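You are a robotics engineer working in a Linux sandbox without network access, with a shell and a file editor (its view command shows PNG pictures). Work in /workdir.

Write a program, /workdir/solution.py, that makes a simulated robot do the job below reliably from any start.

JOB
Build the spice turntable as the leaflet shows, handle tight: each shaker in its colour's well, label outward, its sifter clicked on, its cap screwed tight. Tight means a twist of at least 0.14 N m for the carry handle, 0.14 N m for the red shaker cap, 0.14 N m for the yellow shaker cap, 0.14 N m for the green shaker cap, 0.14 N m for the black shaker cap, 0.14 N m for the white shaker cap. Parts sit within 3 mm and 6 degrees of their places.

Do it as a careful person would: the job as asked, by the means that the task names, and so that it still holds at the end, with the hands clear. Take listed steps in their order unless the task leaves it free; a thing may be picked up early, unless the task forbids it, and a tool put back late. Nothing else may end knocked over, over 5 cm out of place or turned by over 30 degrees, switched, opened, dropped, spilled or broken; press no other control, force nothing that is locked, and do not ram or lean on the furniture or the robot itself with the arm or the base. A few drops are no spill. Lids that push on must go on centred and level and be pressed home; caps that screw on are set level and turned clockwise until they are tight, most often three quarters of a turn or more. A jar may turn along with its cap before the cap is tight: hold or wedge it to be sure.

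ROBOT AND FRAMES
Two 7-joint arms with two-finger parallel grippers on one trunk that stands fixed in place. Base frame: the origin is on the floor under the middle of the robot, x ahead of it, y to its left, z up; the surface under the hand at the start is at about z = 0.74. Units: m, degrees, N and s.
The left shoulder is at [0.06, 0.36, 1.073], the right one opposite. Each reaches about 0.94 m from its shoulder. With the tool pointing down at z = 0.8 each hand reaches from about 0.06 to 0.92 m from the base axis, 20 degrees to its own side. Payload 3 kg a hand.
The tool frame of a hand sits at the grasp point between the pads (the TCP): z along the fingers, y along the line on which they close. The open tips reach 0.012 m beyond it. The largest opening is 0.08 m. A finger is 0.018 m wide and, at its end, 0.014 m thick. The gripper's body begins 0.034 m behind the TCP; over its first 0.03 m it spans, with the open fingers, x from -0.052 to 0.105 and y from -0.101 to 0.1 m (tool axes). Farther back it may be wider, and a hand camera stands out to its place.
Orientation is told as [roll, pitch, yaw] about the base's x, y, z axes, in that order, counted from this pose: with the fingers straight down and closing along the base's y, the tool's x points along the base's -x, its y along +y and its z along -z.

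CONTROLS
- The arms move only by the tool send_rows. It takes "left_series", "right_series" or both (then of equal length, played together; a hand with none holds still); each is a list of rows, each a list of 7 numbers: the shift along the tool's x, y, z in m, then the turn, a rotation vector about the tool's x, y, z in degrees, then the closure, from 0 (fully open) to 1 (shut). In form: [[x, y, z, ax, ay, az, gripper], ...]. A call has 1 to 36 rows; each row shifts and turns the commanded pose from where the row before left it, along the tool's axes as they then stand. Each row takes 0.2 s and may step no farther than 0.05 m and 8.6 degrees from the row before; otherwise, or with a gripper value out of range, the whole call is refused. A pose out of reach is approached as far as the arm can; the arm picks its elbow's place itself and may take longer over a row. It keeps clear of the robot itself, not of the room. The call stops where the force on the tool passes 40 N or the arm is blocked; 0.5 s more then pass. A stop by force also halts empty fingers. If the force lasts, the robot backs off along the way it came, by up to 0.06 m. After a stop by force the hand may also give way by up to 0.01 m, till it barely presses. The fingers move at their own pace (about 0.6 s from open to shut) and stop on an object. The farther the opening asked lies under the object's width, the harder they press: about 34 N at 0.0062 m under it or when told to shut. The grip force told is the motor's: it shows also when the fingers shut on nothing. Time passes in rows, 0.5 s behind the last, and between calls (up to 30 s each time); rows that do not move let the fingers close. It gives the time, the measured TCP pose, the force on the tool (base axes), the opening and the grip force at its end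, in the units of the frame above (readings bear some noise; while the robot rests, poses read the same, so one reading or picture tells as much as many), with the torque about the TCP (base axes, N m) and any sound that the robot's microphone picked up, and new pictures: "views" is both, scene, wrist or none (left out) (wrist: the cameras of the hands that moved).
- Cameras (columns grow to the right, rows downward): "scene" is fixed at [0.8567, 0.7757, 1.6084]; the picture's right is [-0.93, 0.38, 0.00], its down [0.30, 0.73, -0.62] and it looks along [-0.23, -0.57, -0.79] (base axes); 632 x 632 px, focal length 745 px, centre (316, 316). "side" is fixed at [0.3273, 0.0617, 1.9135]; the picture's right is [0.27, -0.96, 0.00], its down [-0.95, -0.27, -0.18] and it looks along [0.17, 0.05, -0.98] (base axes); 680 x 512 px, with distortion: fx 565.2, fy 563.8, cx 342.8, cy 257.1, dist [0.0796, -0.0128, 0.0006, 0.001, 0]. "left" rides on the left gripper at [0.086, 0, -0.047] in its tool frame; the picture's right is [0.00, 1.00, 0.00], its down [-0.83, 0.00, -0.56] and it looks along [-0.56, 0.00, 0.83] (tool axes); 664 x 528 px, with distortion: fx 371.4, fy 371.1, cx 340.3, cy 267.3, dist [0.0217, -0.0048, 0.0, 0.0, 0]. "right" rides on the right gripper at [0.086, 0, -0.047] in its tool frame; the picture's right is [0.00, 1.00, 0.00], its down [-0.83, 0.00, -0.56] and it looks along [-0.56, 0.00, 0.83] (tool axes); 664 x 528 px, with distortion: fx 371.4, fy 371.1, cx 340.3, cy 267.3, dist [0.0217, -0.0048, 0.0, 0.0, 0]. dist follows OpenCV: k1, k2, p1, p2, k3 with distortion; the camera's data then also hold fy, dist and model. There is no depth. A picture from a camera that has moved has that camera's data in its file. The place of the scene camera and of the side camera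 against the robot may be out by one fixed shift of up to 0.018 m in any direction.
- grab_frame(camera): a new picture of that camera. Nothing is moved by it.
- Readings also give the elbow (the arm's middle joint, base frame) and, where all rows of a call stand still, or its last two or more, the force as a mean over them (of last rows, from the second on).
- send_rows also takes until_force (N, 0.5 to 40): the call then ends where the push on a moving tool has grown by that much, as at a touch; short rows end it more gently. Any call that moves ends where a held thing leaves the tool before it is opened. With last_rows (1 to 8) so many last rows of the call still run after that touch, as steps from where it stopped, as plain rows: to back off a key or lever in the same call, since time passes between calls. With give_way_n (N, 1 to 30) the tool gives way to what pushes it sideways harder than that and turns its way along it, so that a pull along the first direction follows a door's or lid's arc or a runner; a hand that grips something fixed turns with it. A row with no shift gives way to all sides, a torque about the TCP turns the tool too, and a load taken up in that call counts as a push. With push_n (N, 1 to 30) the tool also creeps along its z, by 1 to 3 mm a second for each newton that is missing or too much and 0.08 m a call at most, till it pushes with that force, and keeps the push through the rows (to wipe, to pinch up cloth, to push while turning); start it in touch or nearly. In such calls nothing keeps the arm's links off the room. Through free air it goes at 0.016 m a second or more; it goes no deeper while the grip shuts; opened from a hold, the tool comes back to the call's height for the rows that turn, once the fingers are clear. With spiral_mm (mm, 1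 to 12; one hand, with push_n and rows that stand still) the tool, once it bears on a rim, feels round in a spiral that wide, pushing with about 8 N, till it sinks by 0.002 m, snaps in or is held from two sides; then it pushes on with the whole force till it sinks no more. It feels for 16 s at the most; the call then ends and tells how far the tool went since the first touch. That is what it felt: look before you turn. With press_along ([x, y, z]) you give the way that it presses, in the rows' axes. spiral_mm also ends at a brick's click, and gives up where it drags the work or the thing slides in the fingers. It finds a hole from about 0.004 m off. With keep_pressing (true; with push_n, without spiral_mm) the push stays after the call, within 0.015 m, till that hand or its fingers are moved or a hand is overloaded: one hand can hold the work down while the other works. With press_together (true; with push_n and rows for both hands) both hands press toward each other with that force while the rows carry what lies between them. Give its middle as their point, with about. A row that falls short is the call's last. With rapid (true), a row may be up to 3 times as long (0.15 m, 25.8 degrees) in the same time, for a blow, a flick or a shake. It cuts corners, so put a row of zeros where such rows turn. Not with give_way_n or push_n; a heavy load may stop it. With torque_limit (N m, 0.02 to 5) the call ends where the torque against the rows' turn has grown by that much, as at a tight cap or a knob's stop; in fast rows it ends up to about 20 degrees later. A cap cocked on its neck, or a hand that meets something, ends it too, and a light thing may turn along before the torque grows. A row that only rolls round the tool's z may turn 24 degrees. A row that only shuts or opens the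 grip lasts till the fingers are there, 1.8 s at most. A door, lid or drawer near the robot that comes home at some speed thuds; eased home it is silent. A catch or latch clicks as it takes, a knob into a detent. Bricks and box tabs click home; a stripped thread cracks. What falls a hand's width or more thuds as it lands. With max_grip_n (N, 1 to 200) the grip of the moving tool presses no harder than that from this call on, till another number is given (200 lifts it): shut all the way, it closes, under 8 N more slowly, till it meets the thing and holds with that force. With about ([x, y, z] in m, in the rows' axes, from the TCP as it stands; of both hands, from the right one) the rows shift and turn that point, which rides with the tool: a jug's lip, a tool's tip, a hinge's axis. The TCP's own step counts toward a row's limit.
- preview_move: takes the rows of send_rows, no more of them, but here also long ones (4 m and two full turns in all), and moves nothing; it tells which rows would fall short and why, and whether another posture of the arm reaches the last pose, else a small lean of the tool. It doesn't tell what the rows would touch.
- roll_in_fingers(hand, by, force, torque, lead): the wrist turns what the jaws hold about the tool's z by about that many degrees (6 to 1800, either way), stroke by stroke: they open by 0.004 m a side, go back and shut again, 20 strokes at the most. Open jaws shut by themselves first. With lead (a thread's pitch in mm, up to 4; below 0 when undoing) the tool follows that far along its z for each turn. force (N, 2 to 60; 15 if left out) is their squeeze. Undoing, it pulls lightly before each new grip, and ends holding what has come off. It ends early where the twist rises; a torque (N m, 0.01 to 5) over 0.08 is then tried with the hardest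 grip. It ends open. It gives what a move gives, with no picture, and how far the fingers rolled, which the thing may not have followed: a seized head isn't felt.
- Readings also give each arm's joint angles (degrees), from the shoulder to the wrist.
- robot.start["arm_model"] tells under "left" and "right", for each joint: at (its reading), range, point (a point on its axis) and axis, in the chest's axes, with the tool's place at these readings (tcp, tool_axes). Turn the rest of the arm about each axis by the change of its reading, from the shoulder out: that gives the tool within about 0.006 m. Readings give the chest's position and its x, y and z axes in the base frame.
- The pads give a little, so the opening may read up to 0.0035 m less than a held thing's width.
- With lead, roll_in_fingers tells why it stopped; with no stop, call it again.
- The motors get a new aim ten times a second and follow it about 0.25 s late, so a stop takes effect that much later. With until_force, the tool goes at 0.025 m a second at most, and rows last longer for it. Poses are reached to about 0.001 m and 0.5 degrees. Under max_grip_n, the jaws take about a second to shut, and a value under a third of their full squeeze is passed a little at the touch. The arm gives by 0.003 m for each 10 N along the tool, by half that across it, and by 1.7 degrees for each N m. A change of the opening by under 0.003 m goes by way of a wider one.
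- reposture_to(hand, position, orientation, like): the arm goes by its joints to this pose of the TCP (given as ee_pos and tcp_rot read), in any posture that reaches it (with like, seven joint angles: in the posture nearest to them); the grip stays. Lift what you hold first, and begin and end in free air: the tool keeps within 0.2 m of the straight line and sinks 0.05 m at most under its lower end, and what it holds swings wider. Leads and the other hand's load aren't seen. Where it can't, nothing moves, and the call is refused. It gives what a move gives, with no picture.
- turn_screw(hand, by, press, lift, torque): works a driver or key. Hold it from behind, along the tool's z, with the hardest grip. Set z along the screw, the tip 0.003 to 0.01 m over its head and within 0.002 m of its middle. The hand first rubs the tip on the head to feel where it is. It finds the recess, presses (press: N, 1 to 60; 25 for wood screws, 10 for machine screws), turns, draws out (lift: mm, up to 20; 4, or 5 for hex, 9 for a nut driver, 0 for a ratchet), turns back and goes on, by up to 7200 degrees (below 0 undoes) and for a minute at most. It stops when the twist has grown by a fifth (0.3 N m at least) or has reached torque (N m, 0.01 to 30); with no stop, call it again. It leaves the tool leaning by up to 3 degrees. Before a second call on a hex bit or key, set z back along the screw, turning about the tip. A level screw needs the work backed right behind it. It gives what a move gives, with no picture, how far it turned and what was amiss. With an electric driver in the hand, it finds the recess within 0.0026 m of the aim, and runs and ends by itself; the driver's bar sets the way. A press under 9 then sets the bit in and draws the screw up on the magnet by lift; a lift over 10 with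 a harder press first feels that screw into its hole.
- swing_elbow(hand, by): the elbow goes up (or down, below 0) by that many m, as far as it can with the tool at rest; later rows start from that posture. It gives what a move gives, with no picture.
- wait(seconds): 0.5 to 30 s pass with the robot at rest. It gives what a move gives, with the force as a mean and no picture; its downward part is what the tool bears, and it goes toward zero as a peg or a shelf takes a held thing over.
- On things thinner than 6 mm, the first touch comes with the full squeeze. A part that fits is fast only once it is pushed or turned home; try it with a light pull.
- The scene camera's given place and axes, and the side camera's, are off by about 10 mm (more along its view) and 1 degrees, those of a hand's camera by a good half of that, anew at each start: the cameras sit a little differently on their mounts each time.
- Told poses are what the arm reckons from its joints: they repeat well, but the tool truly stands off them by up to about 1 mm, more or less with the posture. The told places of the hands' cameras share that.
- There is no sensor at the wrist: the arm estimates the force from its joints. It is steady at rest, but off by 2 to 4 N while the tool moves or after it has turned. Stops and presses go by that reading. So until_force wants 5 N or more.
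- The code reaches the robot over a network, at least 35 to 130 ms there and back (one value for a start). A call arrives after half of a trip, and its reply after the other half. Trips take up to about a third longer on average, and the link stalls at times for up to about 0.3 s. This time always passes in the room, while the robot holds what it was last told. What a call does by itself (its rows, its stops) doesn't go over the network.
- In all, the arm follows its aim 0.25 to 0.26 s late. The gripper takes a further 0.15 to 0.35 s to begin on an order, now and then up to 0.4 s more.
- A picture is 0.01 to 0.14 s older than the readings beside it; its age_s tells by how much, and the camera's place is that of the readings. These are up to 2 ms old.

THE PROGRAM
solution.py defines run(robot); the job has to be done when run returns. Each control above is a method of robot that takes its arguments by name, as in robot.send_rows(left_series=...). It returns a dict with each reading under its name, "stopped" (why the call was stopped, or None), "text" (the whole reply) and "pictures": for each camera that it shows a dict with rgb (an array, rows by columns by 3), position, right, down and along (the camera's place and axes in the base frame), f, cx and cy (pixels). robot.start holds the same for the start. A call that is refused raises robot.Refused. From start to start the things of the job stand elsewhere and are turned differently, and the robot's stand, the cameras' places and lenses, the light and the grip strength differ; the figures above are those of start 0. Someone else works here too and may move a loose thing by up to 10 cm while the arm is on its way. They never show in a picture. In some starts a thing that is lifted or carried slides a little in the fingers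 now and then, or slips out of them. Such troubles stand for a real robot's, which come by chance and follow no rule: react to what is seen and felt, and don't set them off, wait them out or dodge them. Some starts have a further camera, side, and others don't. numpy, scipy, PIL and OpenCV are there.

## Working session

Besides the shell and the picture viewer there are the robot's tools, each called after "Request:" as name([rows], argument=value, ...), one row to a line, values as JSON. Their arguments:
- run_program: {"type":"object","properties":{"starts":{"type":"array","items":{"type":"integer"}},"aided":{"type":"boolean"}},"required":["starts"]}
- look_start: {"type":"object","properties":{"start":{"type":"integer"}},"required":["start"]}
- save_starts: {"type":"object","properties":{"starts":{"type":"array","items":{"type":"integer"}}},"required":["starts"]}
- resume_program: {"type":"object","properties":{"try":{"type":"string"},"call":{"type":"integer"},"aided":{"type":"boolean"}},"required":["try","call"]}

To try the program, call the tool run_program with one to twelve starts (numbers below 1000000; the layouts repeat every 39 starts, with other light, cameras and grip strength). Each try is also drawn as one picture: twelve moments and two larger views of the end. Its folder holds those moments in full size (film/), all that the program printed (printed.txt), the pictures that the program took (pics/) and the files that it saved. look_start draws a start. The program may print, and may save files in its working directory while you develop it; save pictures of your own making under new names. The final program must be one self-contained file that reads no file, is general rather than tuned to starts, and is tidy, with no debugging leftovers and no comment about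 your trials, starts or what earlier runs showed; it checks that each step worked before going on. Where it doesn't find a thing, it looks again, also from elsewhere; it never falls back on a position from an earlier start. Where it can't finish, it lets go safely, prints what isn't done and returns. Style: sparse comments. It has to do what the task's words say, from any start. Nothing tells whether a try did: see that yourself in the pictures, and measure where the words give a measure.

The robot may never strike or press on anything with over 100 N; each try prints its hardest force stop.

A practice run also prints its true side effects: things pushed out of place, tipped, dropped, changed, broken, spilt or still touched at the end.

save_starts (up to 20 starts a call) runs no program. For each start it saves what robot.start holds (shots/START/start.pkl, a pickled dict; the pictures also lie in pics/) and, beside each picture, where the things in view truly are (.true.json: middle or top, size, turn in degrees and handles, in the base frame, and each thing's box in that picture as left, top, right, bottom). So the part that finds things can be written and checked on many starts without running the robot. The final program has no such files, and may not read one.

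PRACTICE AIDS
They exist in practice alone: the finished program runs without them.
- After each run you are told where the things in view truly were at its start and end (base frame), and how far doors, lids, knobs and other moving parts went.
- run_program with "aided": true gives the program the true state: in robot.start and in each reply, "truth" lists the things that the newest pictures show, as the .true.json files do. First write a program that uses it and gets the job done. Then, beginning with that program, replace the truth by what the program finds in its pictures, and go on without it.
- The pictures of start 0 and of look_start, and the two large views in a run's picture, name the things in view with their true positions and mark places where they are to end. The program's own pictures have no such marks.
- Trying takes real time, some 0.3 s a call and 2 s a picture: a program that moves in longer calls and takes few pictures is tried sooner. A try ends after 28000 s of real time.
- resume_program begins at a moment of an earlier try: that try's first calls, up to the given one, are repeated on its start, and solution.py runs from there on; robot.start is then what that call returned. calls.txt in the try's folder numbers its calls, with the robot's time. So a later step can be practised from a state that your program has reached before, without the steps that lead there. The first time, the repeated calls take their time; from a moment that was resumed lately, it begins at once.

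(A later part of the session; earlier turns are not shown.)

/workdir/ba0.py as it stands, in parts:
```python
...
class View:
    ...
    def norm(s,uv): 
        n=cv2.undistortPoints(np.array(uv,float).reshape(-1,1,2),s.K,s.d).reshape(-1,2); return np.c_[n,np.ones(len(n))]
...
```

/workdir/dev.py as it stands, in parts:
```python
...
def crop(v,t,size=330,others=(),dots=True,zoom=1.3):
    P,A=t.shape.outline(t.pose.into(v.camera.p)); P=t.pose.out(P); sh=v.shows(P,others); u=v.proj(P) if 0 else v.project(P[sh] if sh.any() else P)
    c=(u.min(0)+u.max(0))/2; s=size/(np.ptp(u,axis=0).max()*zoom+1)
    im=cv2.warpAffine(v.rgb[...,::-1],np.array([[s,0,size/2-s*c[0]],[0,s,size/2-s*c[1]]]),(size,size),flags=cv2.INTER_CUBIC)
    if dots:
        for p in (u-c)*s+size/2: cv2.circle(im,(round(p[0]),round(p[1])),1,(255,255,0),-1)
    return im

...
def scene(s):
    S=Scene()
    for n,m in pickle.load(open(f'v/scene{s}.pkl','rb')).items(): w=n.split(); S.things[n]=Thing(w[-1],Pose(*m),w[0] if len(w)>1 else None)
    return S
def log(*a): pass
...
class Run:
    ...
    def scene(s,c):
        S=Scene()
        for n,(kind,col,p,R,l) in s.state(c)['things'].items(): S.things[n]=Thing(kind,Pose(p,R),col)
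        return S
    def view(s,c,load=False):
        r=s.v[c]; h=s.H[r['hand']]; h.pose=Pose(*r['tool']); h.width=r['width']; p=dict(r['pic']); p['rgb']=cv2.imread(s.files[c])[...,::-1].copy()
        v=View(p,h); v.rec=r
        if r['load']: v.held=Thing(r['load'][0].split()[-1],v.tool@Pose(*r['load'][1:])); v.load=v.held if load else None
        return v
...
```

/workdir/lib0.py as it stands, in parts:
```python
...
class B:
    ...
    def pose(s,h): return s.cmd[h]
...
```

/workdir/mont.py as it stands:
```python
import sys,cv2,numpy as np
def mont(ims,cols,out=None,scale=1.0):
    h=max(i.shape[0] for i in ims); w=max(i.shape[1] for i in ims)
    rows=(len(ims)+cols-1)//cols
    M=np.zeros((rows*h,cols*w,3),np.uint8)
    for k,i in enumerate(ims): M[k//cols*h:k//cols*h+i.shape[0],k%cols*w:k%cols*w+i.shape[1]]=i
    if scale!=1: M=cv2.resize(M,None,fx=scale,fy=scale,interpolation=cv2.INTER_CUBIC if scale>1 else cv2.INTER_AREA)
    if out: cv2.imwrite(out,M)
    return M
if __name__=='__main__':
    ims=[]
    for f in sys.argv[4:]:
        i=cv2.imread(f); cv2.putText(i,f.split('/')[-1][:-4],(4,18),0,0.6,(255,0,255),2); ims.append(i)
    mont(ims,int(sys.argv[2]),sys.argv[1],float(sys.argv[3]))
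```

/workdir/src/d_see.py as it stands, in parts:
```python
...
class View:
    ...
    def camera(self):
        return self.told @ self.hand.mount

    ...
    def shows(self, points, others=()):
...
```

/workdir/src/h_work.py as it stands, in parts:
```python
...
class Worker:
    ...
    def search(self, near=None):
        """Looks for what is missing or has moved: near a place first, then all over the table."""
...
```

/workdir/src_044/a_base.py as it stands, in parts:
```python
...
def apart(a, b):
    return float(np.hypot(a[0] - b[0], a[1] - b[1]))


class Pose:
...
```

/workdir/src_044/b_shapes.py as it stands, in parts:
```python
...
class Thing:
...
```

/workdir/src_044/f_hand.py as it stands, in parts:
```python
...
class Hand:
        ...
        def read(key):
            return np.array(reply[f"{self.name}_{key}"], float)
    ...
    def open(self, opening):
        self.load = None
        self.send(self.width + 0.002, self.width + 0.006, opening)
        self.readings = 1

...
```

Request:
run_program(starts=[20,21,22,23,24,25,26,27,28], aided=true)

```text
start 20: the program ran to its end; ended at 1181 s after 945 calls; force stops 0; side effects: none; picture: runs/045_start20/film.png
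truly, at the start (base frame, m): turntable foot middle [0.69, 0.22, 0.784], turned -90.0 degrees; bearing ring middle [0.74, 0.355, 0.756], turned -90.0 degrees; turntable deck middle [0.685, 0.498, 0.766], turned -90.0 degrees; chili shaker middle [0.563, 0.177, 0.793], turned -96.0 degrees; mustard shaker middle [0.459, 0.156, 0.781], turned -175.0 degrees; dill shaker middle [0.649, -0.022, 0.793], turned 16.0 degrees; pepper shaker middle [0.517, 0.419, 0.793], turned 96.0 degrees; garlic shaker middle [0.714, 0.099, 0.793], turned 74.0 degrees; red sifter middle [0.761, -0.031, 0.756], turned 111.0 degrees; red shaker cap middle [0.824, -0.103, 0.75], turned 44.0 degrees; yellow sifter middle [0.581, 0.122, 0.756], turned 1.0 degrees; yellow shaker cap middle [0.439, 0.036, 0.75], turned -123.0 degrees; green sifter middle [0.43, -0.085, 0.744], turned 133.0 degrees; green shaker cap middle [0.624, 0.332, 0.762], turned -97.0 degrees; black sifter middle [0.553, -0.223, 0.744], turned 167.0 degrees; black shaker cap middle [0.652, -0.118, 0.762], turned -12.0 degrees
truly, at the end (base frame, m): turntable foot middle [0.691, 0.221, 0.784], turned -90.0 degrees; bearing ring middle [0.692, 0.221, 0.774], turned -94.0 degrees; turntable deck middle [0.691, 0.222, 0.793], turned -119.0 degrees; chili shaker middle [0.637, 0.252, 0.827], turned -122.0 degrees; mustard shaker middle [0.646, 0.179, 0.827], turned -49.0 degrees; dill shaker middle [0.717, 0.165, 0.827], turned 23.0 degrees; pepper shaker middle [0.753, 0.229, 0.827], turned 94.0 degrees; garlic shaker middle [0.703, 0.282, 0.827], turned 166.0 degrees; red sifter middle [0.637, 0.252, 0.867], turned 109.0 degrees; red shaker cap middle [0.637, 0.252, 0.864], turned 56.0 degrees; yellow sifter middle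 [0.646, 0.179, 0.867], turned -29.0 degrees; yellow shaker cap middle [0.646, 0.179, 0.864], turned 144.0 degrees; green sifter middle [0.717, 0.165, 0.867], turned 147.0 degrees; green shaker cap middle [0.717, 0.165, 0.864], turned -34.0 degrees; black sifter middle [0.753, 0.229, 0.867], turned -165.0 degrees; black shaker cap middle [0.753, 0.229, 0.864], turned -36.0 degrees
The turntable is built.
sim 1180.7 real 2137 cpu 117 calls 945

start 21: the program ran to its end; ended at 1033 s after 897 calls; force stops 0; side effects: none; picture: runs/045_start21/film.png
truly, at the start (base frame, m): turntable foot middle [0.69, 0.12, 0.784], turned -90.0 degrees; bearing ring middle [0.514, 0.313, 0.756], turned -143.0 degrees; turntable deck middle [0.708, 0.492, 0.766], turned 49.0 degrees; chili shaker middle [0.578, -0.154, 0.793], turned 170.0 degrees; mustard shaker middle [0.522, 0.006, 0.793], turned -180.0 degrees; dill shaker middle [0.447, -0.061, 0.781], turned 166.0 degrees; pepper shaker middle [0.45, 0.157, 0.781], turned 123.0 degrees; garlic shaker middle [0.601, -0.296, 0.781], turned -40.0 degrees; red sifter middle [0.934, -0.241, 0.744], turned 41.0 degrees; red shaker cap middle [0.593, -0.002, 0.762], turned 178.0 degrees; yellow sifter middle [0.865, -0.165, 0.744], turned -154.0 degrees; yellow shaker cap middle [0.597, -0.075, 0.762], turned -100.0 degrees; green sifter middle [0.507, -0.174, 0.756], turned -166.0 degrees; green shaker cap middle [0.437, 0.009, 0.75], turned 128.0 degrees; black sifter middle [0.762, -0.104, 0.756], turned -36.0 degrees; black shaker cap middle [0.733, -0.324, 0.75], turned -84.0 degrees
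truly, at the end (base frame, m): turntable foot middle [0.69, 0.12, 0.784], turned -90.0 degrees; bearing ring middle [0.69, 0.119, 0.774], turned -101.0 degrees; turntable deck middle [0.69, 0.12, 0.793], turned -12.0 degrees; chili shaker middle [0.677, 0.059, 0.827], turned -14.0 degrees; mustard shaker middle [0.744, 0.089, 0.827], turned 58.0 degrees; dill shaker middle [0.736, 0.162, 0.827], turned 131.0 degrees; pepper shaker middle [0.665, 0.177, 0.827], turned -158.0 degrees; garlic shaker middle [0.628, 0.113, 0.827], turned -86.0 degrees; red sifter middle [0.677, 0.059, 0.867], turned -33.0 degrees; red shaker cap middle [0.677, 0.059, 0.864], turned -6.0 degrees; yellow sifter middle [0.744, 0.089, 0.867], turned -121.0 degrees; yellow shaker cap middle [0.744, 0.089, 0.864], turned -139.0 degrees; green sifter middle [0.736, 0.162, 0.867], turned -166.0 degrees; green shaker cap middle [0.736, 0.162, 0.864], turned 44.0 degrees; black sifter middle [0.665, 0.177, 0.867], turned 10.0 degrees; black shaker cap middle [0.665, 0.177, 0.864], turned -143.0 degrees
The turntable is built.
sim 1033.0 real 1907 cpu 82 calls 897

start 22: the program ran to its end; ended at 1138 s after 969 calls; force stops 0; side effects: none; picture: runs/045_start22/film.png
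truly, at the start (base frame, m): turntable foot middle [0.69, 0.17, 0.784], turned -90.0 degrees; bearing ring middle [0.74, 0.305, 0.756], turned -90.0 degrees; turntable deck middle [0.685, 0.448, 0.766], turned -90.0 degrees; chili shaker middle [0.537, 0.379, 0.793], turned 90.0 degrees; mustard shaker middle [0.461, 0.197, 0.781], turned -53.0 degrees; dill shaker middle [0.541, 0.048, 0.793], turned 0.0 degrees; pepper shaker middle [0.565, 0.198, 0.793], turned -66.0 degrees; garlic shaker middle [0.678, -0.037, 0.793], turned 27.0 degrees; red sifter middle [0.766, -0.092, 0.756], turned 100.0 degrees; red shaker cap middle [0.813, -0.149, 0.75], turned -86.0 degrees; yellow sifter middle [0.463, 0.311, 0.744], turned -145.0 degrees; yellow shaker cap middle [0.811, -0.237, 0.75], turned 98.0 degrees; green sifter middle [0.405, 0.019, 0.744], turned -88.0 degrees; green shaker cap middle [0.59, -0.083, 0.762], turned -129.0 degrees; black sifter middle [0.662, -0.217, 0.753], turned 151.0 degrees; black shaker cap middle [0.596, -0.187, 0.762], turned -68.0 degrees
truly, at the end (base frame, m): turntable foot middle [0.69, 0.17, 0.784], turned -91.0 degrees; bearing ring middle [0.691, 0.17, 0.774], turned -105.0 degrees; turntable deck middle [0.69, 0.171, 0.793], turned -144.0 degrees; chili shaker middle [0.654, 0.221, 0.827], turned -146.0 degrees; mustard shaker middle [0.631, 0.152, 0.827], turned -74.0 degrees; dill shaker middle [0.69, 0.109, 0.827], turned -2.0 degrees; pepper shaker middle [0.749, 0.152, 0.827], turned 70.0 degrees; garlic shaker middle [0.727, 0.221, 0.827], turned 142.0 degrees; red sifter middle [0.654, 0.221, 0.867], turned 149.0 degrees; red shaker cap middle [0.654, 0.221, 0.864], turned -83.0 degrees; yellow sifter middle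 [0.631, 0.152, 0.867], turned 129.0 degrees; yellow shaker cap middle [0.631, 0.152, 0.864], turned -84.0 degrees; green sifter middle [0.69, 0.109, 0.867], turned -84.0 degrees; green shaker cap middle [0.69, 0.109, 0.864], turned -177.0 degrees; black sifter middle [0.749, 0.152, 0.867], turned 180.0 degrees; black shaker cap middle [0.749, 0.152, 0.864], turned -96.0 degrees
The turntable is built.
sim 1137.9 real 1983 cpu 95 calls 969

start 23: the program ran to its end; ended at 1138 s after 981 calls; force stops 0; side effects: none; picture: runs/045_start23/film.png
truly, at the start (base frame, m): turntable foot middle [0.69, 0.12, 0.784], turned -90.0 degrees; bearing ring middle [0.721, 0.246, 0.756], turned -64.0 degrees; turntable deck middle [0.642, 0.441, 0.766], turned -22.0 degrees; chili shaker middle [0.654, 0.005, 0.793], turned -18.0 degrees; mustard shaker middle [0.414, 0.2, 0.761], turned 112.0 degrees; dill shaker middle [0.553, -0.182, 0.793], turned 61.0 degrees; pepper shaker middle [0.539, 0.188, 0.793], turned -73.0 degrees; garlic shaker middle [0.445, 0.043, 0.781], turned 84.0 degrees; red sifter middle [0.765, -0.077, 0.756], turned -123.0 degrees; red shaker cap middle [0.813, -0.242, 0.75], turned -27.0 degrees; yellow sifter middle [0.75, -0.004, 0.756], turned 3.0 degrees; yellow shaker cap middle [0.84, -0.148, 0.75], turned -98.0 degrees; green sifter middle [0.585, -0.305, 0.744], turned 20.0 degrees; green shaker cap middle [0.565, -0.09, 0.762], turned 99.0 degrees; black sifter middle [0.647, -0.068, 0.756], turned 29.0 degrees; black shaker cap middle [0.744, -0.288, 0.75], turned 151.0 degrees
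truly, at the end (base frame, m): turntable foot middle [0.688, 0.12, 0.784], turned -91.0 degrees; bearing ring middle [0.688, 0.12, 0.774], turned -52.0 degrees; turntable deck middle [0.688, 0.12, 0.793], turned -52.0 degrees; chili shaker middle [0.639, 0.082, 0.827], turned -54.0 degrees; mustard shaker middle [0.709, 0.062, 0.827], turned 18.0 degrees; dill shaker middle [0.75, 0.122, 0.827], turned 90.0 degrees; pepper shaker middle [0.705, 0.18, 0.827], turned 161.0 degrees; garlic shaker middle [0.637, 0.155, 0.827], turned -127.0 degrees; red sifter middle [0.639, 0.082, 0.867], turned -179.0 degrees; red shaker cap middle [0.639, 0.082, 0.864], turned -21.0 degrees; yellow sifter middle [0.709, 0.062, 0.867], turned 80.0 degrees; yellow shaker cap middle [0.709, 0.062, 0.864], turned -112.0 degrees; green sifter middle [0.75, 0.122, 0.867], turned 37.0 degrees; green shaker cap middle [0.75, 0.122, 0.864], turned 61.0 degrees; black sifter middle [0.705, 0.18, 0.867], turned 17.0 degrees; black shaker cap middle [0.705, 0.18, 0.864], turned 81.0 degrees
The turntable is built.
sim 1137.7 real 2086 cpu 78 calls 981

start 24: the program ran to its end; ended at 460 s after 427 calls; force stops 0; side effects: none; picture: runs/045_start24/film.png
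truly, at the start (base frame, m): turntable foot middle [0.69, 0.22, 0.784], turned -90.0 degrees; bearing ring middle [0.469, 0.256, 0.751], turned -75.0 degrees; turntable deck middle [0.637, 0.568, 0.766], turned -147.0 degrees; chili shaker middle [0.525, -0.063, 0.793], turned 168.0 degrees; mustard shaker middle [0.546, 0.294, 0.793], turned -11.0 degrees; dill shaker middle [0.579, 0.104, 0.793], turned -29.0 degrees; pepper shaker middle [0.66, 0.386, 0.793], turned -156.0 degrees; garlic shaker middle [0.641, -0.153, 0.793], turned 65.0 degrees; red sifter middle [0.595, -0.035, 0.756], turned -110.0 degrees; red shaker cap middle [0.736, -0.026, 0.762], turned -70.0 degrees; yellow sifter middle [0.455, 0.112, 0.744], turned -98.0 degrees; yellow shaker cap middle [0.79, -0.191, 0.75], turned -155.0 degrees; green sifter middle [0.408, -0.122, 0.744], turned 173.0 degrees; green shaker cap middle [0.807, -0.106, 0.757], turned -177.0 degrees; black sifter middle [0.386, -0.011, 0.744], turned -105.0 degrees; black shaker cap middle [0.52, 0.023, 0.762], turned 132.0 degrees
truly, at the end (base frame, m): turntable foot middle [0.69, 0.22, 0.784], turned -90.0 degrees; bearing ring middle [0.69, 0.22, 0.774], turned -89.0 degrees; turntable deck middle [0.69, 0.22, 0.793], turned -149.0 degrees; chili shaker middle [0.659, 0.273, 0.827], turned -149.0 degrees; mustard shaker middle [0.631, 0.207, 0.827], turned -77.0 degrees; dill shaker middle [0.685, 0.158, 0.827], turned -5.0 degrees; pepper shaker middle [0.747, 0.196, 0.827], turned 67.0 degrees; garlic shaker middle [0.731, 0.267, 0.827], turned 139.0 degrees; red sifter middle [0.659, 0.273, 0.867], turned -64.0 degrees; red shaker cap middle [0.736, -0.026, 0.762], turned -70.0 degrees; yellow sifter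 middle [0.631, 0.207, 0.867], turned -8.0 degrees; yellow shaker cap middle [0.79, -0.191, 0.75], turned -155.0 degrees; green sifter middle [0.685, 0.158, 0.867], turned -126.0 degrees; green shaker cap middle [0.807, -0.106, 0.757], turned -177.0 degrees; black sifter middle [0.386, -0.011, 0.744], turned -105.0 degrees; black shaker cap middle [0.52, 0.023, 0.762], turned 132.0 degrees
Stopped: there is no way to take hold of the white sifter
Not fitted: black sifter, white sifter, red cap, yellow cap, green cap, black cap, white cap, handle
sim 459.8 real 817 cpu 108 calls 427

start 25: the program ran to its end; ended at 430 s after 426 calls; force stops 0; side effects: none; picture: runs/045_start25/film.png
truly, at the start (base frame, m): turntable foot middle [0.69, 0.17, 0.784], turned -90.0 degrees; bearing ring middle [0.74, 0.305, 0.756], turned -90.0 degrees; turntable deck middle [0.638, 0.504, 0.766], turned 124.0 degrees; chili shaker middle [0.533, 0.177, 0.793], turned 98.0 degrees; mustard shaker middle [0.414, 0.177, 0.761], turned -79.0 degrees; dill shaker middle [0.606, -0.074, 0.793], turned 176.0 degrees; pepper shaker middle [0.507, 0.103, 0.793], turned -95.0 degrees; garlic shaker middle [0.703, -0.253, 0.781], turned -113.0 degrees; red sifter middle [0.598, 0.047, 0.756], turned 133.0 degrees; red shaker cap middle [0.818, -0.115, 0.75], turned -179.0 degrees; yellow sifter middle [0.622, -0.143, 0.756], turned -72.0 degrees; yellow shaker cap middle [0.826, -0.215, 0.75], turned -57.0 degrees; green sifter middle [0.427, -0.153, 0.744], turned -90.0 degrees; green shaker cap middle [0.757, -0.028, 0.762], turned 126.0 degrees; black sifter middle [0.517, -0.006, 0.756], turned 117.0 degrees; black shaker cap middle [0.682, -0.154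, 0.762], turned -173.0 degrees
truly, at the end (base frame, m): turntable foot middle [0.69, 0.17, 0.784], turned -90.0 degrees; bearing ring middle [0.736, 0.253, 0.767], turned -94.0 degrees; turntable deck middle [0.368, 0.571, 0.754], turned -180.0 degrees; chili shaker middle [0.533, 0.177, 0.793], turned 98.0 degrees; mustard shaker middle [0.414, 0.177, 0.761], turned -79.0 degrees; dill shaker middle [0.606, -0.074, 0.793], turned 176.0 degrees; pepper shaker middle [0.507, 0.103, 0.793], turned -95.0 degrees; garlic shaker middle [0.703, -0.253, 0.781], turned -113.0 degrees; red sifter middle [0.348, -0.049, 0.744], turned 88.0 degrees; red shaker cap middle [0.818, -0.115, 0.75], turned -179.0 degrees; yellow sifter middle [0.622, -0.143, 0.756], turned -72.0 degrees; yellow shaker cap middle [0.826, -0.215, 0.75], turned -57.0 degrees; green sifter middle [0.427, -0.153, 0.744], turned -90.0 degrees; green shaker cap middle [0.757, -0.028, 0.762], turned 126.0 degrees; black sifter middle [0.517, -0.006, 0.756], turned 117.0 degrees; black shaker cap middle [0.682, -0.154, 0.762], turned -173.0 degrees
Stopped: there is no way to take hold of the ring
Not fitted: ring, deck, red shaker, yellow shaker, green shaker, black shaker, white shaker, red sifter, yellow sifter, green sifter, black sifter, white sifter, red cap, yellow cap, green cap, black cap, white cap, handle
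sim 430.3 real 678 cpu 98 calls 426

start 26: the program ran to its end; ended at 409 s after 405 calls; force stops 2, the hardest at 40 N; side effects: none; picture: runs/045_start26/film.png
truly, at the start (base frame, m): turntable foot middle [0.74, 0.07, 0.784], turned -90.0 degrees; bearing ring middle [0.509, 0.177, 0.744], turned 94.0 degrees; turntable deck middle [0.667, 0.393, 0.766], turned -36.0 degrees; chili shaker middle [0.616, 0.031, 0.793], turned 116.0 degrees; mustard shaker middle [0.453, 0.005, 0.768], turned -87.0 degrees; dill shaker middle [0.514, -0.113, 0.781], turned 14.0 degrees; pepper shaker middle [0.624, 0.112, 0.793], turned 89.0 degrees; garlic shaker middle [0.664, -0.112, 0.793], turned -120.0 degrees; red sifter middle [0.575, -0.359, 0.744], turned -73.0 degrees; red shaker cap middle [0.847, -0.36, 0.75], turned -27.0 degrees; yellow sifter middle [0.902, -0.242, 0.744], turned 112.0 degrees; yellow shaker cap middle [0.523, -0.27, 0.757], turned -177.0 degrees; green sifter middle [0.757, -0.195, 0.756], turned -62.0 degrees; green shaker cap middle [0.522, 0.096, 0.756], turned -114.0 degrees; black sifter middle [0.585, -0.061, 0.756], turned 38.0 degrees; black shaker cap middle [0.751, -0.069, 0.762], turned 37.0 degrees
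truly, at the end (base frame, m): turntable foot middle [0.74, 0.07, 0.784], turned -90.0 degrees; bearing ring middle [0.74, 0.07, 0.774], turned 61.0 degrees; turntable deck middle [0.74, 0.07, 0.793], turned -155.0 degrees; chili shaker middle [0.714, 0.126, 0.827], turned -155.0 degrees; mustard shaker middle [0.457, -0.023, 0.761], turned -83.0 degrees; dill shaker middle [0.514, -0.113, 0.781], turned 14.0 degrees; pepper shaker middle [0.794, 0.04, 0.827], turned 61.0 degrees; garlic shaker middle [0.787, 0.113, 0.827], turned 133.0 degrees; red sifter middle [0.575, -0.359, 0.744], turned -73.0 degrees; red shaker cap middle [0.847, -0.36, 0.75], turned -27.0 degrees; yellow sifter middle [0.902, -0.242, 0.744], turned 112.0 degrees; yellow shaker cap middle [0.523, -0.27, 0.757], turned -177.0 degrees; green sifter middle [0.757, -0.195, 0.756], turned -62.0 degrees; green shaker cap middle [0.522, 0.096, 0.756], turned -114.0 degrees; black sifter middle [0.585, -0.061, 0.756], turned 38.0 degrees; black shaker cap middle [0.401, 0.151, 0.75], turned 82.0 degrees
Stopped: there is no way to take hold of the yellow shaker
Not fitted: yellow shaker, green shaker, red sifter, yellow sifter, green sifter, black sifter, white sifter, red cap, yellow cap, green cap, black cap, white cap, handle
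sim 408.8 real 675 cpu 68 calls 405

start 27: the program ran to its end; ended at 1386 s after 1214 calls; force stops 0; side effects: none; picture: runs/045_start27/film.png
truly, at the start (base frame, m): turntable foot middle [0.79, 0.07, 0.784], turned -90.0 degrees; bearing ring middle [0.84, 0.205, 0.756], turned -90.0 degrees; turntable deck middle [0.73, 0.363, 0.766], turned 171.0 degrees; chili shaker middle [0.832, -0.089, 0.793], turned 22.0 degrees; mustard shaker middle [0.614, 0.126, 0.793], turned 53.0 degrees; dill shaker middle [0.517, -0.3, 0.761], turned -174.0 degrees; pepper shaker middle [0.544, 0.168, 0.781], turned 83.0 degrees; garlic shaker middle [0.512, -0.18, 0.761], turned -67.0 degrees; red sifter middle [0.539, -0.083, 0.744], turned 75.0 degrees; red shaker cap middle [0.919, -0.224, 0.75], turned 99.0 degrees; yellow sifter middle [0.707, -0.095, 0.756], turned -43.0 degrees; yellow shaker cap middle [0.675, -0.182, 0.762], turned 121.0 degrees; green sifter middle [0.674, 0.009, 0.756], turned -9.0 degrees; green shaker cap middle [0.832, -0.161, 0.762], turned 59.0 degrees; black sifter middle [0.694, -0.378, 0.744], turned -78.0 degrees; black shaker cap middle [0.833, -0.27, 0.762], turned 138.0 degrees
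truly, at the end (base frame, m): turntable foot middle [0.792, 0.07, 0.784], turned -90.0 degrees; bearing ring middle [0.791, 0.07, 0.774], turned -137.0 degrees; turntable deck middle [0.792, 0.07, 0.793], turned 15.0 degrees; chili shaker middle [0.809, 0.009, 0.827], turned 15.0 degrees; mustard shaker middle [0.855, 0.066, 0.827], turned 87.0 degrees; dill shaker middle [0.814, 0.127, 0.827], turned 158.0 degrees; pepper shaker middle [0.744, 0.108, 0.827], turned -131.0 degrees; garlic shaker middle [0.74, 0.036, 0.827], turned -59.0 degrees; red sifter middle [0.809, 0.009, 0.867], turned -101.0 degrees; red shaker cap middle [0.809, 0.009, 0.864], turned 102.0 degrees; yellow sifter middle [0.855, 0.066, 0.867], turned 66.0 degrees; yellow shaker cap middle [0.855, 0.066, 0.864], turned -110.0 degrees; green sifter middle [0.814, 0.127, 0.867], turned 24.0 degrees; green shaker cap middle [0.814, 0.127, 0.864], turned -16.0 degrees; black sifter middle [0.744, 0.108, 0.867], turned -30.0 degrees; black shaker cap middle [0.744, 0.108, 0.864], turned 70.0 degrees
The turntable is built.
sim 1386.3 real 2421 cpu 81 calls 1214

start 28: the program ran to its end; ended at 1187 s after 997 calls; force stops 0; side effects: none; picture: runs/045_start28/film.png
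truly, at the start (base frame, m): turntable foot middle [0.681, 0.15, 0.784], turned 1.0 degrees; bearing ring middle [0.642, 0.296, 0.756], turned -155.0 degrees; turntable deck middle [0.644, 0.523, 0.766], turned 18.0 degrees; chili shaker middle [0.509, 0.082, 0.793], turned 5.0 degrees; mustard shaker middle [0.459, 0.144, 0.781], turned 98.0 degrees; dill shaker middle [0.538, -0.113, 0.793], turned 157.0 degrees; pepper shaker middle [0.412, 0.333, 0.761], turned -169.0 degrees; garlic shaker middle [0.627, -0.083, 0.793], turned -174.0 degrees; red sifter middle [0.612, -0.267, 0.744], turned -18.0 degrees; red shaker cap middle [0.46, -0.023, 0.75], turned -29.0 degrees; yellow sifter middle [0.697, -0.188, 0.756], turned 169.0 degrees; yellow shaker cap middle [0.537, -0.239, 0.75], turned -4.0 degrees; green sifter middle [0.438, -0.1, 0.744], turned 134.0 degrees; green shaker cap middle [0.728, 0.013, 0.762], turned 16.0 degrees; black sifter middle [0.868, -0.224, 0.744], turned -145.0 degrees; black shaker cap middle [0.787, -0.1, 0.762], turned -63.0 degrees
truly, at the end (base frame, m): turntable foot middle [0.681, 0.15, 0.784], turned 1.0 degrees; bearing ring middle [0.682, 0.15, 0.774], turned -158.0 degrees; turntable deck middle [0.682, 0.15, 0.793], turned -38.0 degrees; chili shaker middle [0.643, 0.101, 0.827], turned -40.0 degrees; mustard shaker middle [0.716, 0.099, 0.827], turned 31.0 degrees; dill shaker middle [0.741, 0.167, 0.827], turned 104.0 degrees; pepper shaker middle [0.684, 0.212, 0.827], turned 176.0 degrees; garlic shaker middle [0.624, 0.172, 0.827], turned -112.0 degrees; red sifter middle [0.643, 0.101, 0.867], turned 2.0 degrees; red shaker cap middle [0.643, 0.101, 0.864], turned -170.0 degrees; yellow sifter middle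 [0.716, 0.099, 0.867], turned -173.0 degrees; yellow shaker cap middle [0.716, 0.099, 0.864], turned -42.0 degrees; green sifter middle [0.741, 0.167, 0.867], turned 139.0 degrees; green shaker cap middle [0.741, 0.167, 0.864], turned 120.0 degrees; black sifter middle [0.684, 0.212, 0.867], turned -95.0 degrees; black shaker cap middle [0.684, 0.212, 0.864], turned -102.0 degrees
The turntable is built.
sim 1187.1 real 2161 cpu 128 calls 997
```

```bash
cd /workdir; for d in runs/045_start2[0-378]; do echo == $d; grep -E "TROUBLE|HEARD|CLINGS|SLID" $d/log.txt | cut -c1-150 | head -8; done; echo; grep -E "white sifter" runs/045_start24/log.txt | cut -c1-150| head -7; echo; awk '$1>=96' runs/045_start25/log.txt | grep -vE "label|confirm| found .*(cap|shaker|sifter)" | cut -c1-190 | head -34
```

```text
== runs/045_start20
== runs/045_start21
== runs/045_start22
309 315 TROUBLE the white shaker was not where it should be
335 343   hold white shaker [0.4 -0.2 -0.3] [-0.4 0.5 -1.6] [0.  0.2 0.2] 0.67 0.61 true-seen ('[0.4 -0.4 1.8]', 0) SLID
== runs/045_start23
235 244   hold white shaker [-0.1 -0.5 -0.4] [-3.1 0.6 -3.0] [-0.   0.   0.1] 0.61 0.51 true-seen ('[3.2 -0.4 3.9]', 0) SLID
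835 923   let go [0.2 0.5 3.6] 0.87 ('[0.3 -0.2 0.1]', 0) CLINGS
== runs/045_start27
197 208   hold ring [0.1 0.5 -0.1] [0.7 0.0 5.1] [-0.   1.4  0.1] 0.87 0.86 true-seen ('[-0.2 -0.1 0.6]', 1) SLID
313 322 TROUBLE the green shaker was not where it should be
== runs/045_start28
116 117 TROUBLE the white sifter was not where it should be

94 71 found white sifter [0.774 0.584 0.745] tilt 13 match 0.80
420 423 TROUBLE there is no way to take hold of the white sifter
421 428 TROUBLE there is no way to take hold of the white sifter
421 428 TROUBLE there is no way to take hold of the white sifter
421 428 TROUBLE there is no way to take hold of the white sifter
421 428 TROUBLE there is no way to take hold of the white sifter
421 428 TROUBLE there is no way to take hold of the white sifter

96 104   untwist right [ 37. -67. -58. 148. -51.  86.  30.]
98 108    now [-42. -33.   8. 153.   5.  60. -18.]
100 108 pick red sifter right tool [0.597 0.047 0.765] swivel 53 lean [0. 0. 0.] open 0.05
106 114   seen False red sifter [0.598 0.048 0.756] tilt 0 match 0.82 err [-0.4 0.5 -0.1] tilt 0 dyaw -0
109 118   shut 0.0333 [ 0.2 -0.6  0.7]
112 120   hold red sifter [-0.0 -0.0 0.2] [-0.1 -0.3 -0.0] [-0.   0.2  0. ] 0.86 0.86 true-seen ('[0.8 0.6 -1.0]', 0) 
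113 120 set down red sifter [ 0.349 -0.05   0.754] swivel -2 lean [ 1. -0.  0.]
117 127    press 2.5 [-0.1 -1.8  5.4] False
118 128   landed -0.9
120 129   let go [0.0 -0.2 8.8] 0.8 ('[-0.0 0.6 -0.3]', 0) 
130 139 pick ring left tool [0.739 0.305 0.765] swivel 5 lean [-0.  0.  0.] open 0.072
136 144   seen False ring [0.74  0.305 0.756] tilt 0 match 0.78 err [-0.4 -0.2 0.4] tilt 0 dyaw -0
139 148   shut 0.0537 [-0.1  1.6  1.2]
143 151    stop left stopped in row 3 (left hand): the held thing left the tool; the commanded pose is now the measured one [110.2 132.2 48.3] [-0.2 -0.5 -0.1] [1.2 3.1 2.1]
143 151 TROUBLE the ring slipped out of the fingers
157 162 review ['ring']
157 162 refound ring [0.738 0.305 0.756] tilt 0 match 0.93 err [-1.5 -0.2 -0.2] tilt 0 dyaw 0
164 167 pick ring left tool [0.738 0.305 0.765] swivel 5 lean [-0.  0.  0.] open 0.072
170 172   seen False ring [0.739 0.304 0.756] tilt 0 match 0.85 err [-0.6 -0.6 -0.1] tilt 0 dyaw 0
173 177   shut 0.0537 [-0.2  0.6  0.5]
177 180    stop left stopped in row 7 (left hand): the held thing left the tool; the commanded pose is now the measured one [45.9 53.7 -13.1] [ 0.2 -0.  -0.1] [0.6 3.  0.4]
177 180 TROUBLE the ring slipped out of the fingers
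191 190 review ['ring']
191 190 refound ring [0.738 0.305 0.756] tilt 0 match 0.86 err [-0.8 -0.0 0.0] tilt 0 dyaw 0
198 196 pick ring left tool [0.738 0.305 0.765] swivel 4 lean [0. 0. 0.] open 0.072
204 201   seen False ring [0.739 0.305 0.756] tilt 0 match 0.88 err [0.2 -0.2 0.1] tilt 0 dyaw 0
207 206   shut 0.0537 [-1.7 -1.1  0.5]
211 210    stop left stopped in row 9 (left hand): the held thing left the tool; the commanded pose is now the measured one [-0.6 -1.0 -8.9] [-0.2  0.1 -0.2] [-1.2  0.5 -0.8]
211 210 TROUBLE the ring slipped out of the fingers
225 220 review ['ring']
283 262 review ['ring']
283 262 refound ring [0.614 0.442 0.756] tilt 5 match 0.47 err [-122.0 188.9 -11.1] tilt 23 dyaw -0
291 272 pick deck left tool [0.637 0.504 0.775] swivel -40 lean [-0. -0.  0.] open 0.038
297 290   seen False deck [0.638 0.503 0.766] tilt 0 match 0.84 err [-0.4 -0.6 -0.2] tilt 0 dyaw 0
```

```bash
cd /workdir && awk '$1>=410' runs/045_start24/log.txt | cut -c1-220 | head -6; grep -E "found (board|leaflet)" runs/045_start24/log.txt; grep "found yellow shaker" runs/045_start26/log.txt; awk '$1>=300' runs/045_start26/log.txt | grep -A60 -m1 "pick yellow sh" | cut -c1-200 | head -44
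```

```text
412 415   hold green sifter [-0.1 0.2 -0.0] [-0.2 0.0 -0.1] [0. 0. 0.] 0.81 0.86 true-seen ('[0.6 -0.5 -0.5]', 0) 
412 415   base deck [0.1 0.2 0.1] -0.0 0.7 2
412 415   true deck [0.691 0.22  0.793] tilt 0 match 0.81 err [0.2 -0.1 -0.4] tilt 0 dyaw 0
412 415   base green shaker [-0.0 0.2 0.0] 0.3 0.52 2
412 415   true green shaker [0.685 0.158 0.827] tilt 0 match 0.53 err [0.1 -0.6 -0.4] tilt 0 dyaw -0
413 416   above [-0.1 0.1 10.2]
94 71 found board [0.64  0.221 0.746] tilt 0 match 0.53
94 71 found leaflet [0.888 0.231 0.874] tilt 60 match 0.85
154 144 refound yellow shaker [ 0.387 -0.61   0.765] tilt 86 match 0.35 err [-66.3 -614.8 -2.6] tilt 90 dyaw -85
154 144 found yellow shaker [ 0.387 -0.61   0.765] tilt 86 match 0.35 err [-66.3 -614.8 -2.6] tilt 90 dyaw -85
```

```bash
cd /workdir && grep -A200 -m1 "pick yellow sh" runs/045_start26/log.txt | cut -c1-200 | head -36; cat > t14.py <<'E'
from dev import *
R=Run('045_start26'); ims=[]; S=R.scene(0)
k=Thing('shaker',Pose((.453,.005,.73)))
V=[R.view(c) for c in sorted(R.v) if c<155]
V=[v for v in V if v.shows(k.skin).all()]; V.sort(key=lambda v:np.linalg.norm(v.camera.p-k.middle))
for v in V[:4]: ims.append(crop(v,k,zoom=2.6,dots=False))
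print(V[0].rec['truth']['yellow shaker'],S['board'].pose.p,S['handle'].middle,S['handle'].pose.tilt)
R=Run('045_start24'); S=R.scene(0); k=S['white sifter']; V=[R.view(c) for c in sorted(R.v) if c<95]
V=[v for v in V if v.shows(k.skin).all()]; V.sort(key=lambda v:np.linalg.norm(v.camera.p-k.middle))
for v in V[:4]: ims.append(crop(v,k,zoom=4))
cv2.imwrite('v/o.png',np.vstack([np.hstack(ims[:4]),np.hstack(ims[4:])]))
E
python3 t14.py
```

```text
{'name': 'mustard shaker', 'centre': [0.453, 0.005, 0.768], 'size': [0.042, 0.042, 0.082], 'yaw': -87.0, 'tilt': 90, 'foot_top_z': [0.738, 0.797]} [0.6905 0.0703 0.7395] [0.7076 0.2169 0.8081] 0.01040725229574215Traceback (most recent call last):
  File "/workdir/t14.py", line 11, in <module>
    cv2.imwrite('v/o.png',np.vstack([np.hstack(ims[:4]),np.hstack(ims[4:])]))
                          ~~~~~~~~~^^^^^^^^^^^^^^^^^^^^^^^^^^^^^^^^^^^^^^^^^
    return _nx.concatenate(arrs, 0, dtype=dtype, casting=casting)
           ~~~~~~~~~~~~~~~^^^^^^^^^^^^^^^^^^^^^^^^^^^^^^^^^^^^^^^
ValueError: all the input array dimensions except for the concatenation axis must match exactly, but along dimension 1, the array at index 0 has size 1320 and the array at index 1 has size 990
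```

```bash
cd /workdir && sed -i 's/^cv2.imwrite/ims+=[ims[-1]*0]*(8-len(ims)); cv2.imwrite/' t14.py && python3 t14.py; awk '$1>=340' runs/045_start26/log.txt | grep -vE "confirm|label|base|true|above|press" | cut -c1-200 | tail -22; grep -E "stop|HEARD" runs/045_start26/log.txt | cut -c1-250
```

```text
{'name': 'mustard shaker', 'centre': [0.453, 0.005, 0.768], 'size': [0.042, 0.042, 0.082], 'yaw': -87.0, 'tilt': 90, 'foot_top_z': [0.738, 0.797]} [0.6905 0.0703 0.7395] [0.7076 0.2169 0.8081] 0.01040725229574215
344 341   seen False red shaker [0.401 0.009 0.781] tilt 0 match 0.60 err [0.4 -0.8 -0.1] tilt 0 dyaw -0
347 347   shut 0.0418 [3.1 0.6 0.8]
359 360   down 0.1 [0.1 -0.5 0.2]
362 363   follow [0.5 -0.5 0.1] red shaker [0.698 0.026 0.827] tilt 0 match 0.54 err [0.1 0.1 -0.5] tilt 0 dyaw 1
362 363 checkpoint
363 363 pick black shaker left tool [0.421 0.291 0.796] swivel -19 lean [0. 0. 0.] open 0.058
369 368   seen False black shaker [0.421 0.29  0.781] tilt 0 match 0.60 err [0.5 -0.0 -0.1] tilt 0 dyaw -0
372 373   shut 0.0418 [ 0.6 -0.6  2.3]
384 385   down 0.0 [0.0 -0.1 0.2]
387 387   follow [0.8 -0.3 -0.0] black shaker [0.752 0.131 0.827] tilt 0 match 0.57 err [0.8 -0.2 -0.4] tilt 0 dyaw 1
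387 387 checkpoint
387 387 spin -110 white shaker 180
396 401   spun [-1.1  2.8  1.1] [-0.25  0.56 -0.04]
401 405 TROUBLE there is no way to take hold of the yellow shaker
401 405 TROUBLE there is no way to take hold of the yellow shaker
401 405 TROUBLE there is no way to take hold of the yellow shaker
401 405 TROUBLE there is no way to take hold of the yellow shaker
401 405 TROUBLE there is no way to take hold of the yellow shaker
401 405 TROUBLE there is no way to take hold of the yellow shaker
401 405 TROUBLE there is no way to take hold of the yellow shaker
405 409 END
173 173    stop right stopped in row 12 (right hand): the force on the tool passed its limit at 40 N (the readings are from after the stop); t [0.5 0.3 -17.9] [-0.6  0.4  0.4] [ 0.5 -1.1 -0.8]
178 176    stop right stopped in row 3 (right hand): the force on the tool passed its limit at 40 N (the readings are from after the stop); th [-0.8 0.3 -16.1] [-0.2 -0.  -0.1] [ 0.2 -1.6  2.2]
183 178    stop right  [-3.7 -1.8 -12.1] [ 0.9  0.2 -0.3] [-1.2 -0.1 26.1]
184 180    stop right  [4.3 0.7 12.7] [-1.4  0.1  0.2] [ 0.  -0.2 -4.4]
```

View /workdir/v/o.png

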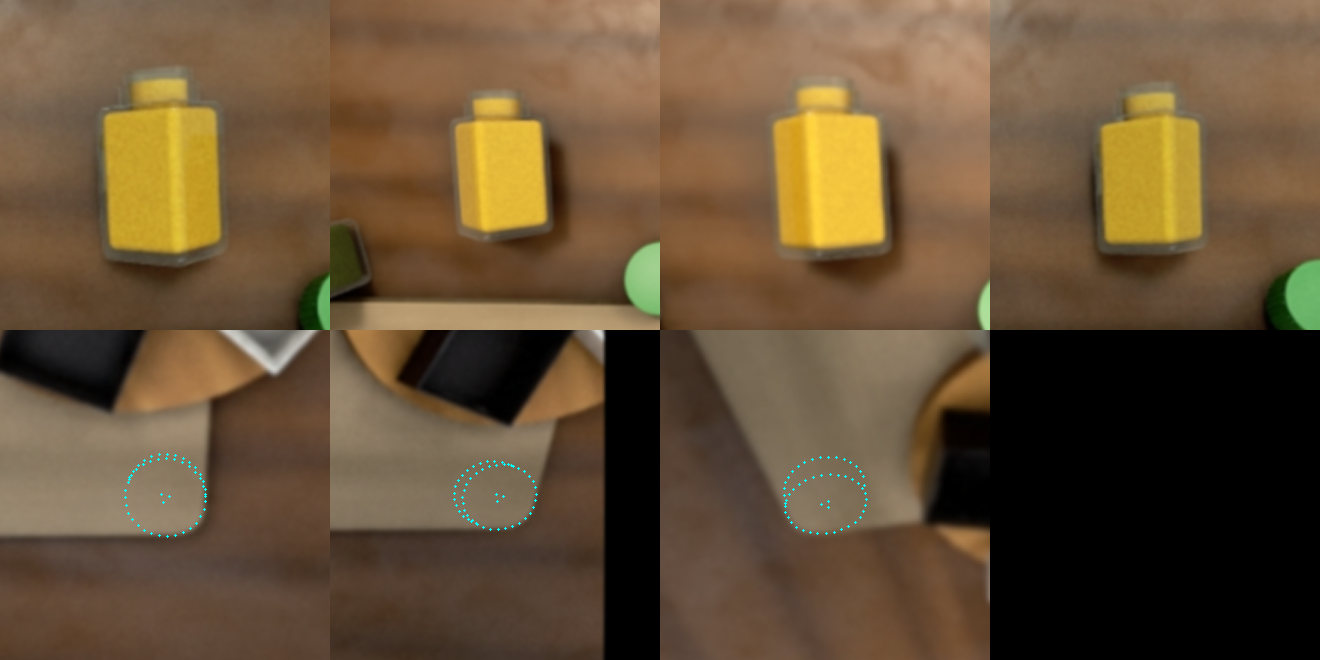

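```bash
cd /workdir && awk '$1>=154 && $1<=225' runs/045_start26/log.txt | grep -vE "confirm|label|base|true |above|press| found [a-z ]*(cap|sifter)" | cut -c1-170 | tail -n +8 | head -30
```

```text
154 144 found handle [0.708 0.217 0.808] tilt 0 match 0.76
154 144 found red shaker [0.617 0.031 0.793] tilt 0 match 0.49 err [0.6 0.1 -0.0] tilt 0 dyaw 0
154 144 found white shaker [ 0.664 -0.112  0.793] tilt 0 match 0.47 err [0.4 -0.3 0.1] tilt 0 dyaw -90
154 144 found black shaker [0.625 0.112 0.793] tilt 0 match 0.49 err [0.5 0.0 -0.0] tilt 0 dyaw -0
154 144 found green shaker [ 0.515 -0.113  0.781] tilt 0 match 0.56 err [0.7 0.3 -0.0] tilt 0 dyaw 90
154 144 found yellow shaker [ 0.387 -0.61   0.765] tilt 86 match 0.35 err [-66.3 -614.8 -2.6] tilt 90 dyaw -85
154 144 checkpoint
158 158 pick red shaker right tool [0.617 0.031 0.808] swivel 36 lean [-0.  0.  0.] open 0.058
164 163   seen False red shaker [0.616 0.031 0.793] tilt 0 match 0.62 err [0.0 0.0 -0.1] tilt 0 dyaw 0
167 169   shut 0.0418 [ 1.2 -1.7 -0.1]
170 170   hold red shaker [0.0 0.1 -0.4] [-0.1 -0.1 -0.5] [-0.  -0.2  0.1] 0.6 0.6 true-seen ('[0.0 0.3 0.5]', 0) 
171 170 set down red shaker [0.4   0.01  0.797] swivel -2 lean [-0. -0.  0.]
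173 173    stop right stopped in row 12 (right hand): the force on the tool passed its limit at 40 N (the readings are from after the stop); t [0.5 0.3 -17.9] [-0.6  0.4 
173 173 TROUBLE the right hand did not get where it should
175 174   hold red shaker [0.0 0.1 -0.4] [-0.3 -0.5 -0.3] [ 0.  -0.3 -0.3] 0.6 0.52 true-seen ('[-0.0 0.6 -0.8]', 1) 
176 174 set down red shaker [0.4   0.01  0.797] swivel -2 lean [-0. -0.  0.]
178 176    stop right stopped in row 3 (right hand): the force on the tool passed its limit at 40 N (the readings are from after the stop); th [-0.8 0.3 -16.1] [-0.2 -0. 
178 176 TROUBLE the right hand did not get where it should
180 177   hold red shaker [0.0 0.1 -0.4] [-0.4 -0.4 -0.2] [ 0. -0. -0.] 0.6 0.48 true-seen ('[0.3 0.4 -2.3]', 2) 
181 177 set down red shaker [0.4   0.01  0.797] swivel -2 lean [-0. -0.  0.]
183 178    stop right  [-3.7 -1.8 -12.1] [ 0.9  0.2 -0.3] [-1.2 -0.1 26.1]
183 178 TROUBLE the right hand did not get where it should
184 180    stop right  [4.3 0.7 12.7] [-1.4  0.1  0.2] [ 0.  -0.2 -4.4]
185 180   hold red shaker [0.0 0.1 -0.4] [4.6 -0.6 -4.8] [-0.   4.8  1. ] 0.6 0.59 true-seen ('[-0.4 0.4 0.4]', 8) SLID
186 180 set down red shaker [0.4   0.011 0.792] swivel -1 lean [5. 0. 0.]
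191 185   landed 0.4
195 188 pick black shaker right tool [0.625 0.112 0.808] swivel 4 lean [-0.  0.  0.] open 0.058
201 193   seen False black shaker [0.624 0.112 0.793] tilt 0 match 0.61 err [0.3 -0.1 -0.1] tilt 0 dyaw -0
204 199   shut 0.0418 [-0.8 -0.8 -0.4]
207 201   hold black shaker [0.1 0.1 -0.4] [-0.1 -0.2 -0.7] [-0.  -0.3 -0.2] 0.59 0.65 true-seen ('[0.1 0.3 1.0]', 0) 
```

```bash
cd /workdir && cat > t14.py <<'E'
from dev import *
import re
for r,n in (('045_start22','white shaker'),('045_start27','green shaker'),('044_start17','black shaker'),('044_start11','black shaker'),('041_start4','yellow shaker'),('041_start10','ring')):
    R=Run(r); last=None; L=open(R.d+'/log.txt').read(); tc=int(re.search(r'(\d+) \d+ TROUBLE the %s was not'%n,L)[1]); pk=[int(x) for x in re.findall(r'(\d+) \d+ (?:pick|  confirm) %s'%n,L) if int(x)<tc]
    for c in sorted(R.v):
        t=R.v[c]['truth'].get(n)
        if t and c<=tc:
            if last is not None and apart(last,t['centre'])>.03: ev=c
            last=t['centre']
    print(r,n,'seen moved at',ev,'noticed',pk[-2:],tc)
E
python3 t14.py; grep -n "GRIPS\[" src/*.py | cut -c1-150
```

```text
045_start22 white shaker seen moved at 297 noticed [294, 297] 309
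045_start27 green shaker seen moved at 301 noticed [296, 301] 313
044_start17 black shaker seen moved at 356 noticed [350, 353] 365
044_start11 black shaker seen moved at 134 noticed [131, 134] 146
041_start4 yellow shaker seen moved at 293 noticed [290, 293] 305
041_start10 ring seen moved at 142 noticed [136, 139] 151
src/f_hand.py:51:        return bool(self.load) and self.width > GRIPS[self.load.kind].width / 4
src/f_hand.py:191:        grip = GRIPS[thing.kind]
src/g_plan.py:35:    grip, axis = GRIPS[thing.kind], thing.pose.axis
src/g_plan.py:64:    width, waiting = GRIPS[thing.kind].width, []
src/g_plan.py:95:        if room(hand, tool, GRIPS[thing.kind].width + 0.01, things) > 0.005:
src/h_work.py:188:        grip, before = GRIPS[thing.kind], thing.pose
src/h_work.py:231:        tips = fingers(GRIPS[thing.kind].width + 0.01).skin
src/h_work.py:257:        grip = GRIPS[thing.kind]
src/h_work.py:315:        thing, grip = giver.load, GRIPS[giver.load.kind]
src/i_build.py:188:        hand, grip = self.main, GRIPS[thing.kind]
```

```bash
cd /workdir && python3 -c "
import cv2
a=cv2.imread('runs/045_start28/film.png'); print(a.shape)
b=cv2.resize(a[600:1000,120:520],None,fx=2,fy=2,interpolation=cv2.INTER_CUBIC); cv2.imwrite('v/o.png',b)"; grep -E "found (board|leaflet|foot)" runs/045_start28/log.txt runs/045_start22/log.txt | cut -c1-120
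```

```text
(1000, 1280, 3)
runs/045_start28/log.txt:96 74 found board [0.64  0.171 0.745] tilt 0 match 0.57
runs/045_start28/log.txt:96 74 found leaflet [0.883 0.183 0.873] tilt 60 match 0.77
runs/045_start28/log.txt:96 74 found foot [0.681 0.15  0.782] tilt 0 match 0.54 err [-0.1 -0.1 -1.9] tilt 0 dyaw 0
runs/045_start22/log.txt:96 76 found board [0.641 0.169 0.746] tilt 0 match 0.64
runs/045_start22/log.txt:96 76 found leaflet [0.882 0.169 0.875] tilt 60 match 0.83
runs/045_start22/log.txt:96 76 found foot [0.691 0.17  0.783] tilt 0 match 0.56 err [0.5 -0.3 -1.2] tilt 0 dyaw -0
```

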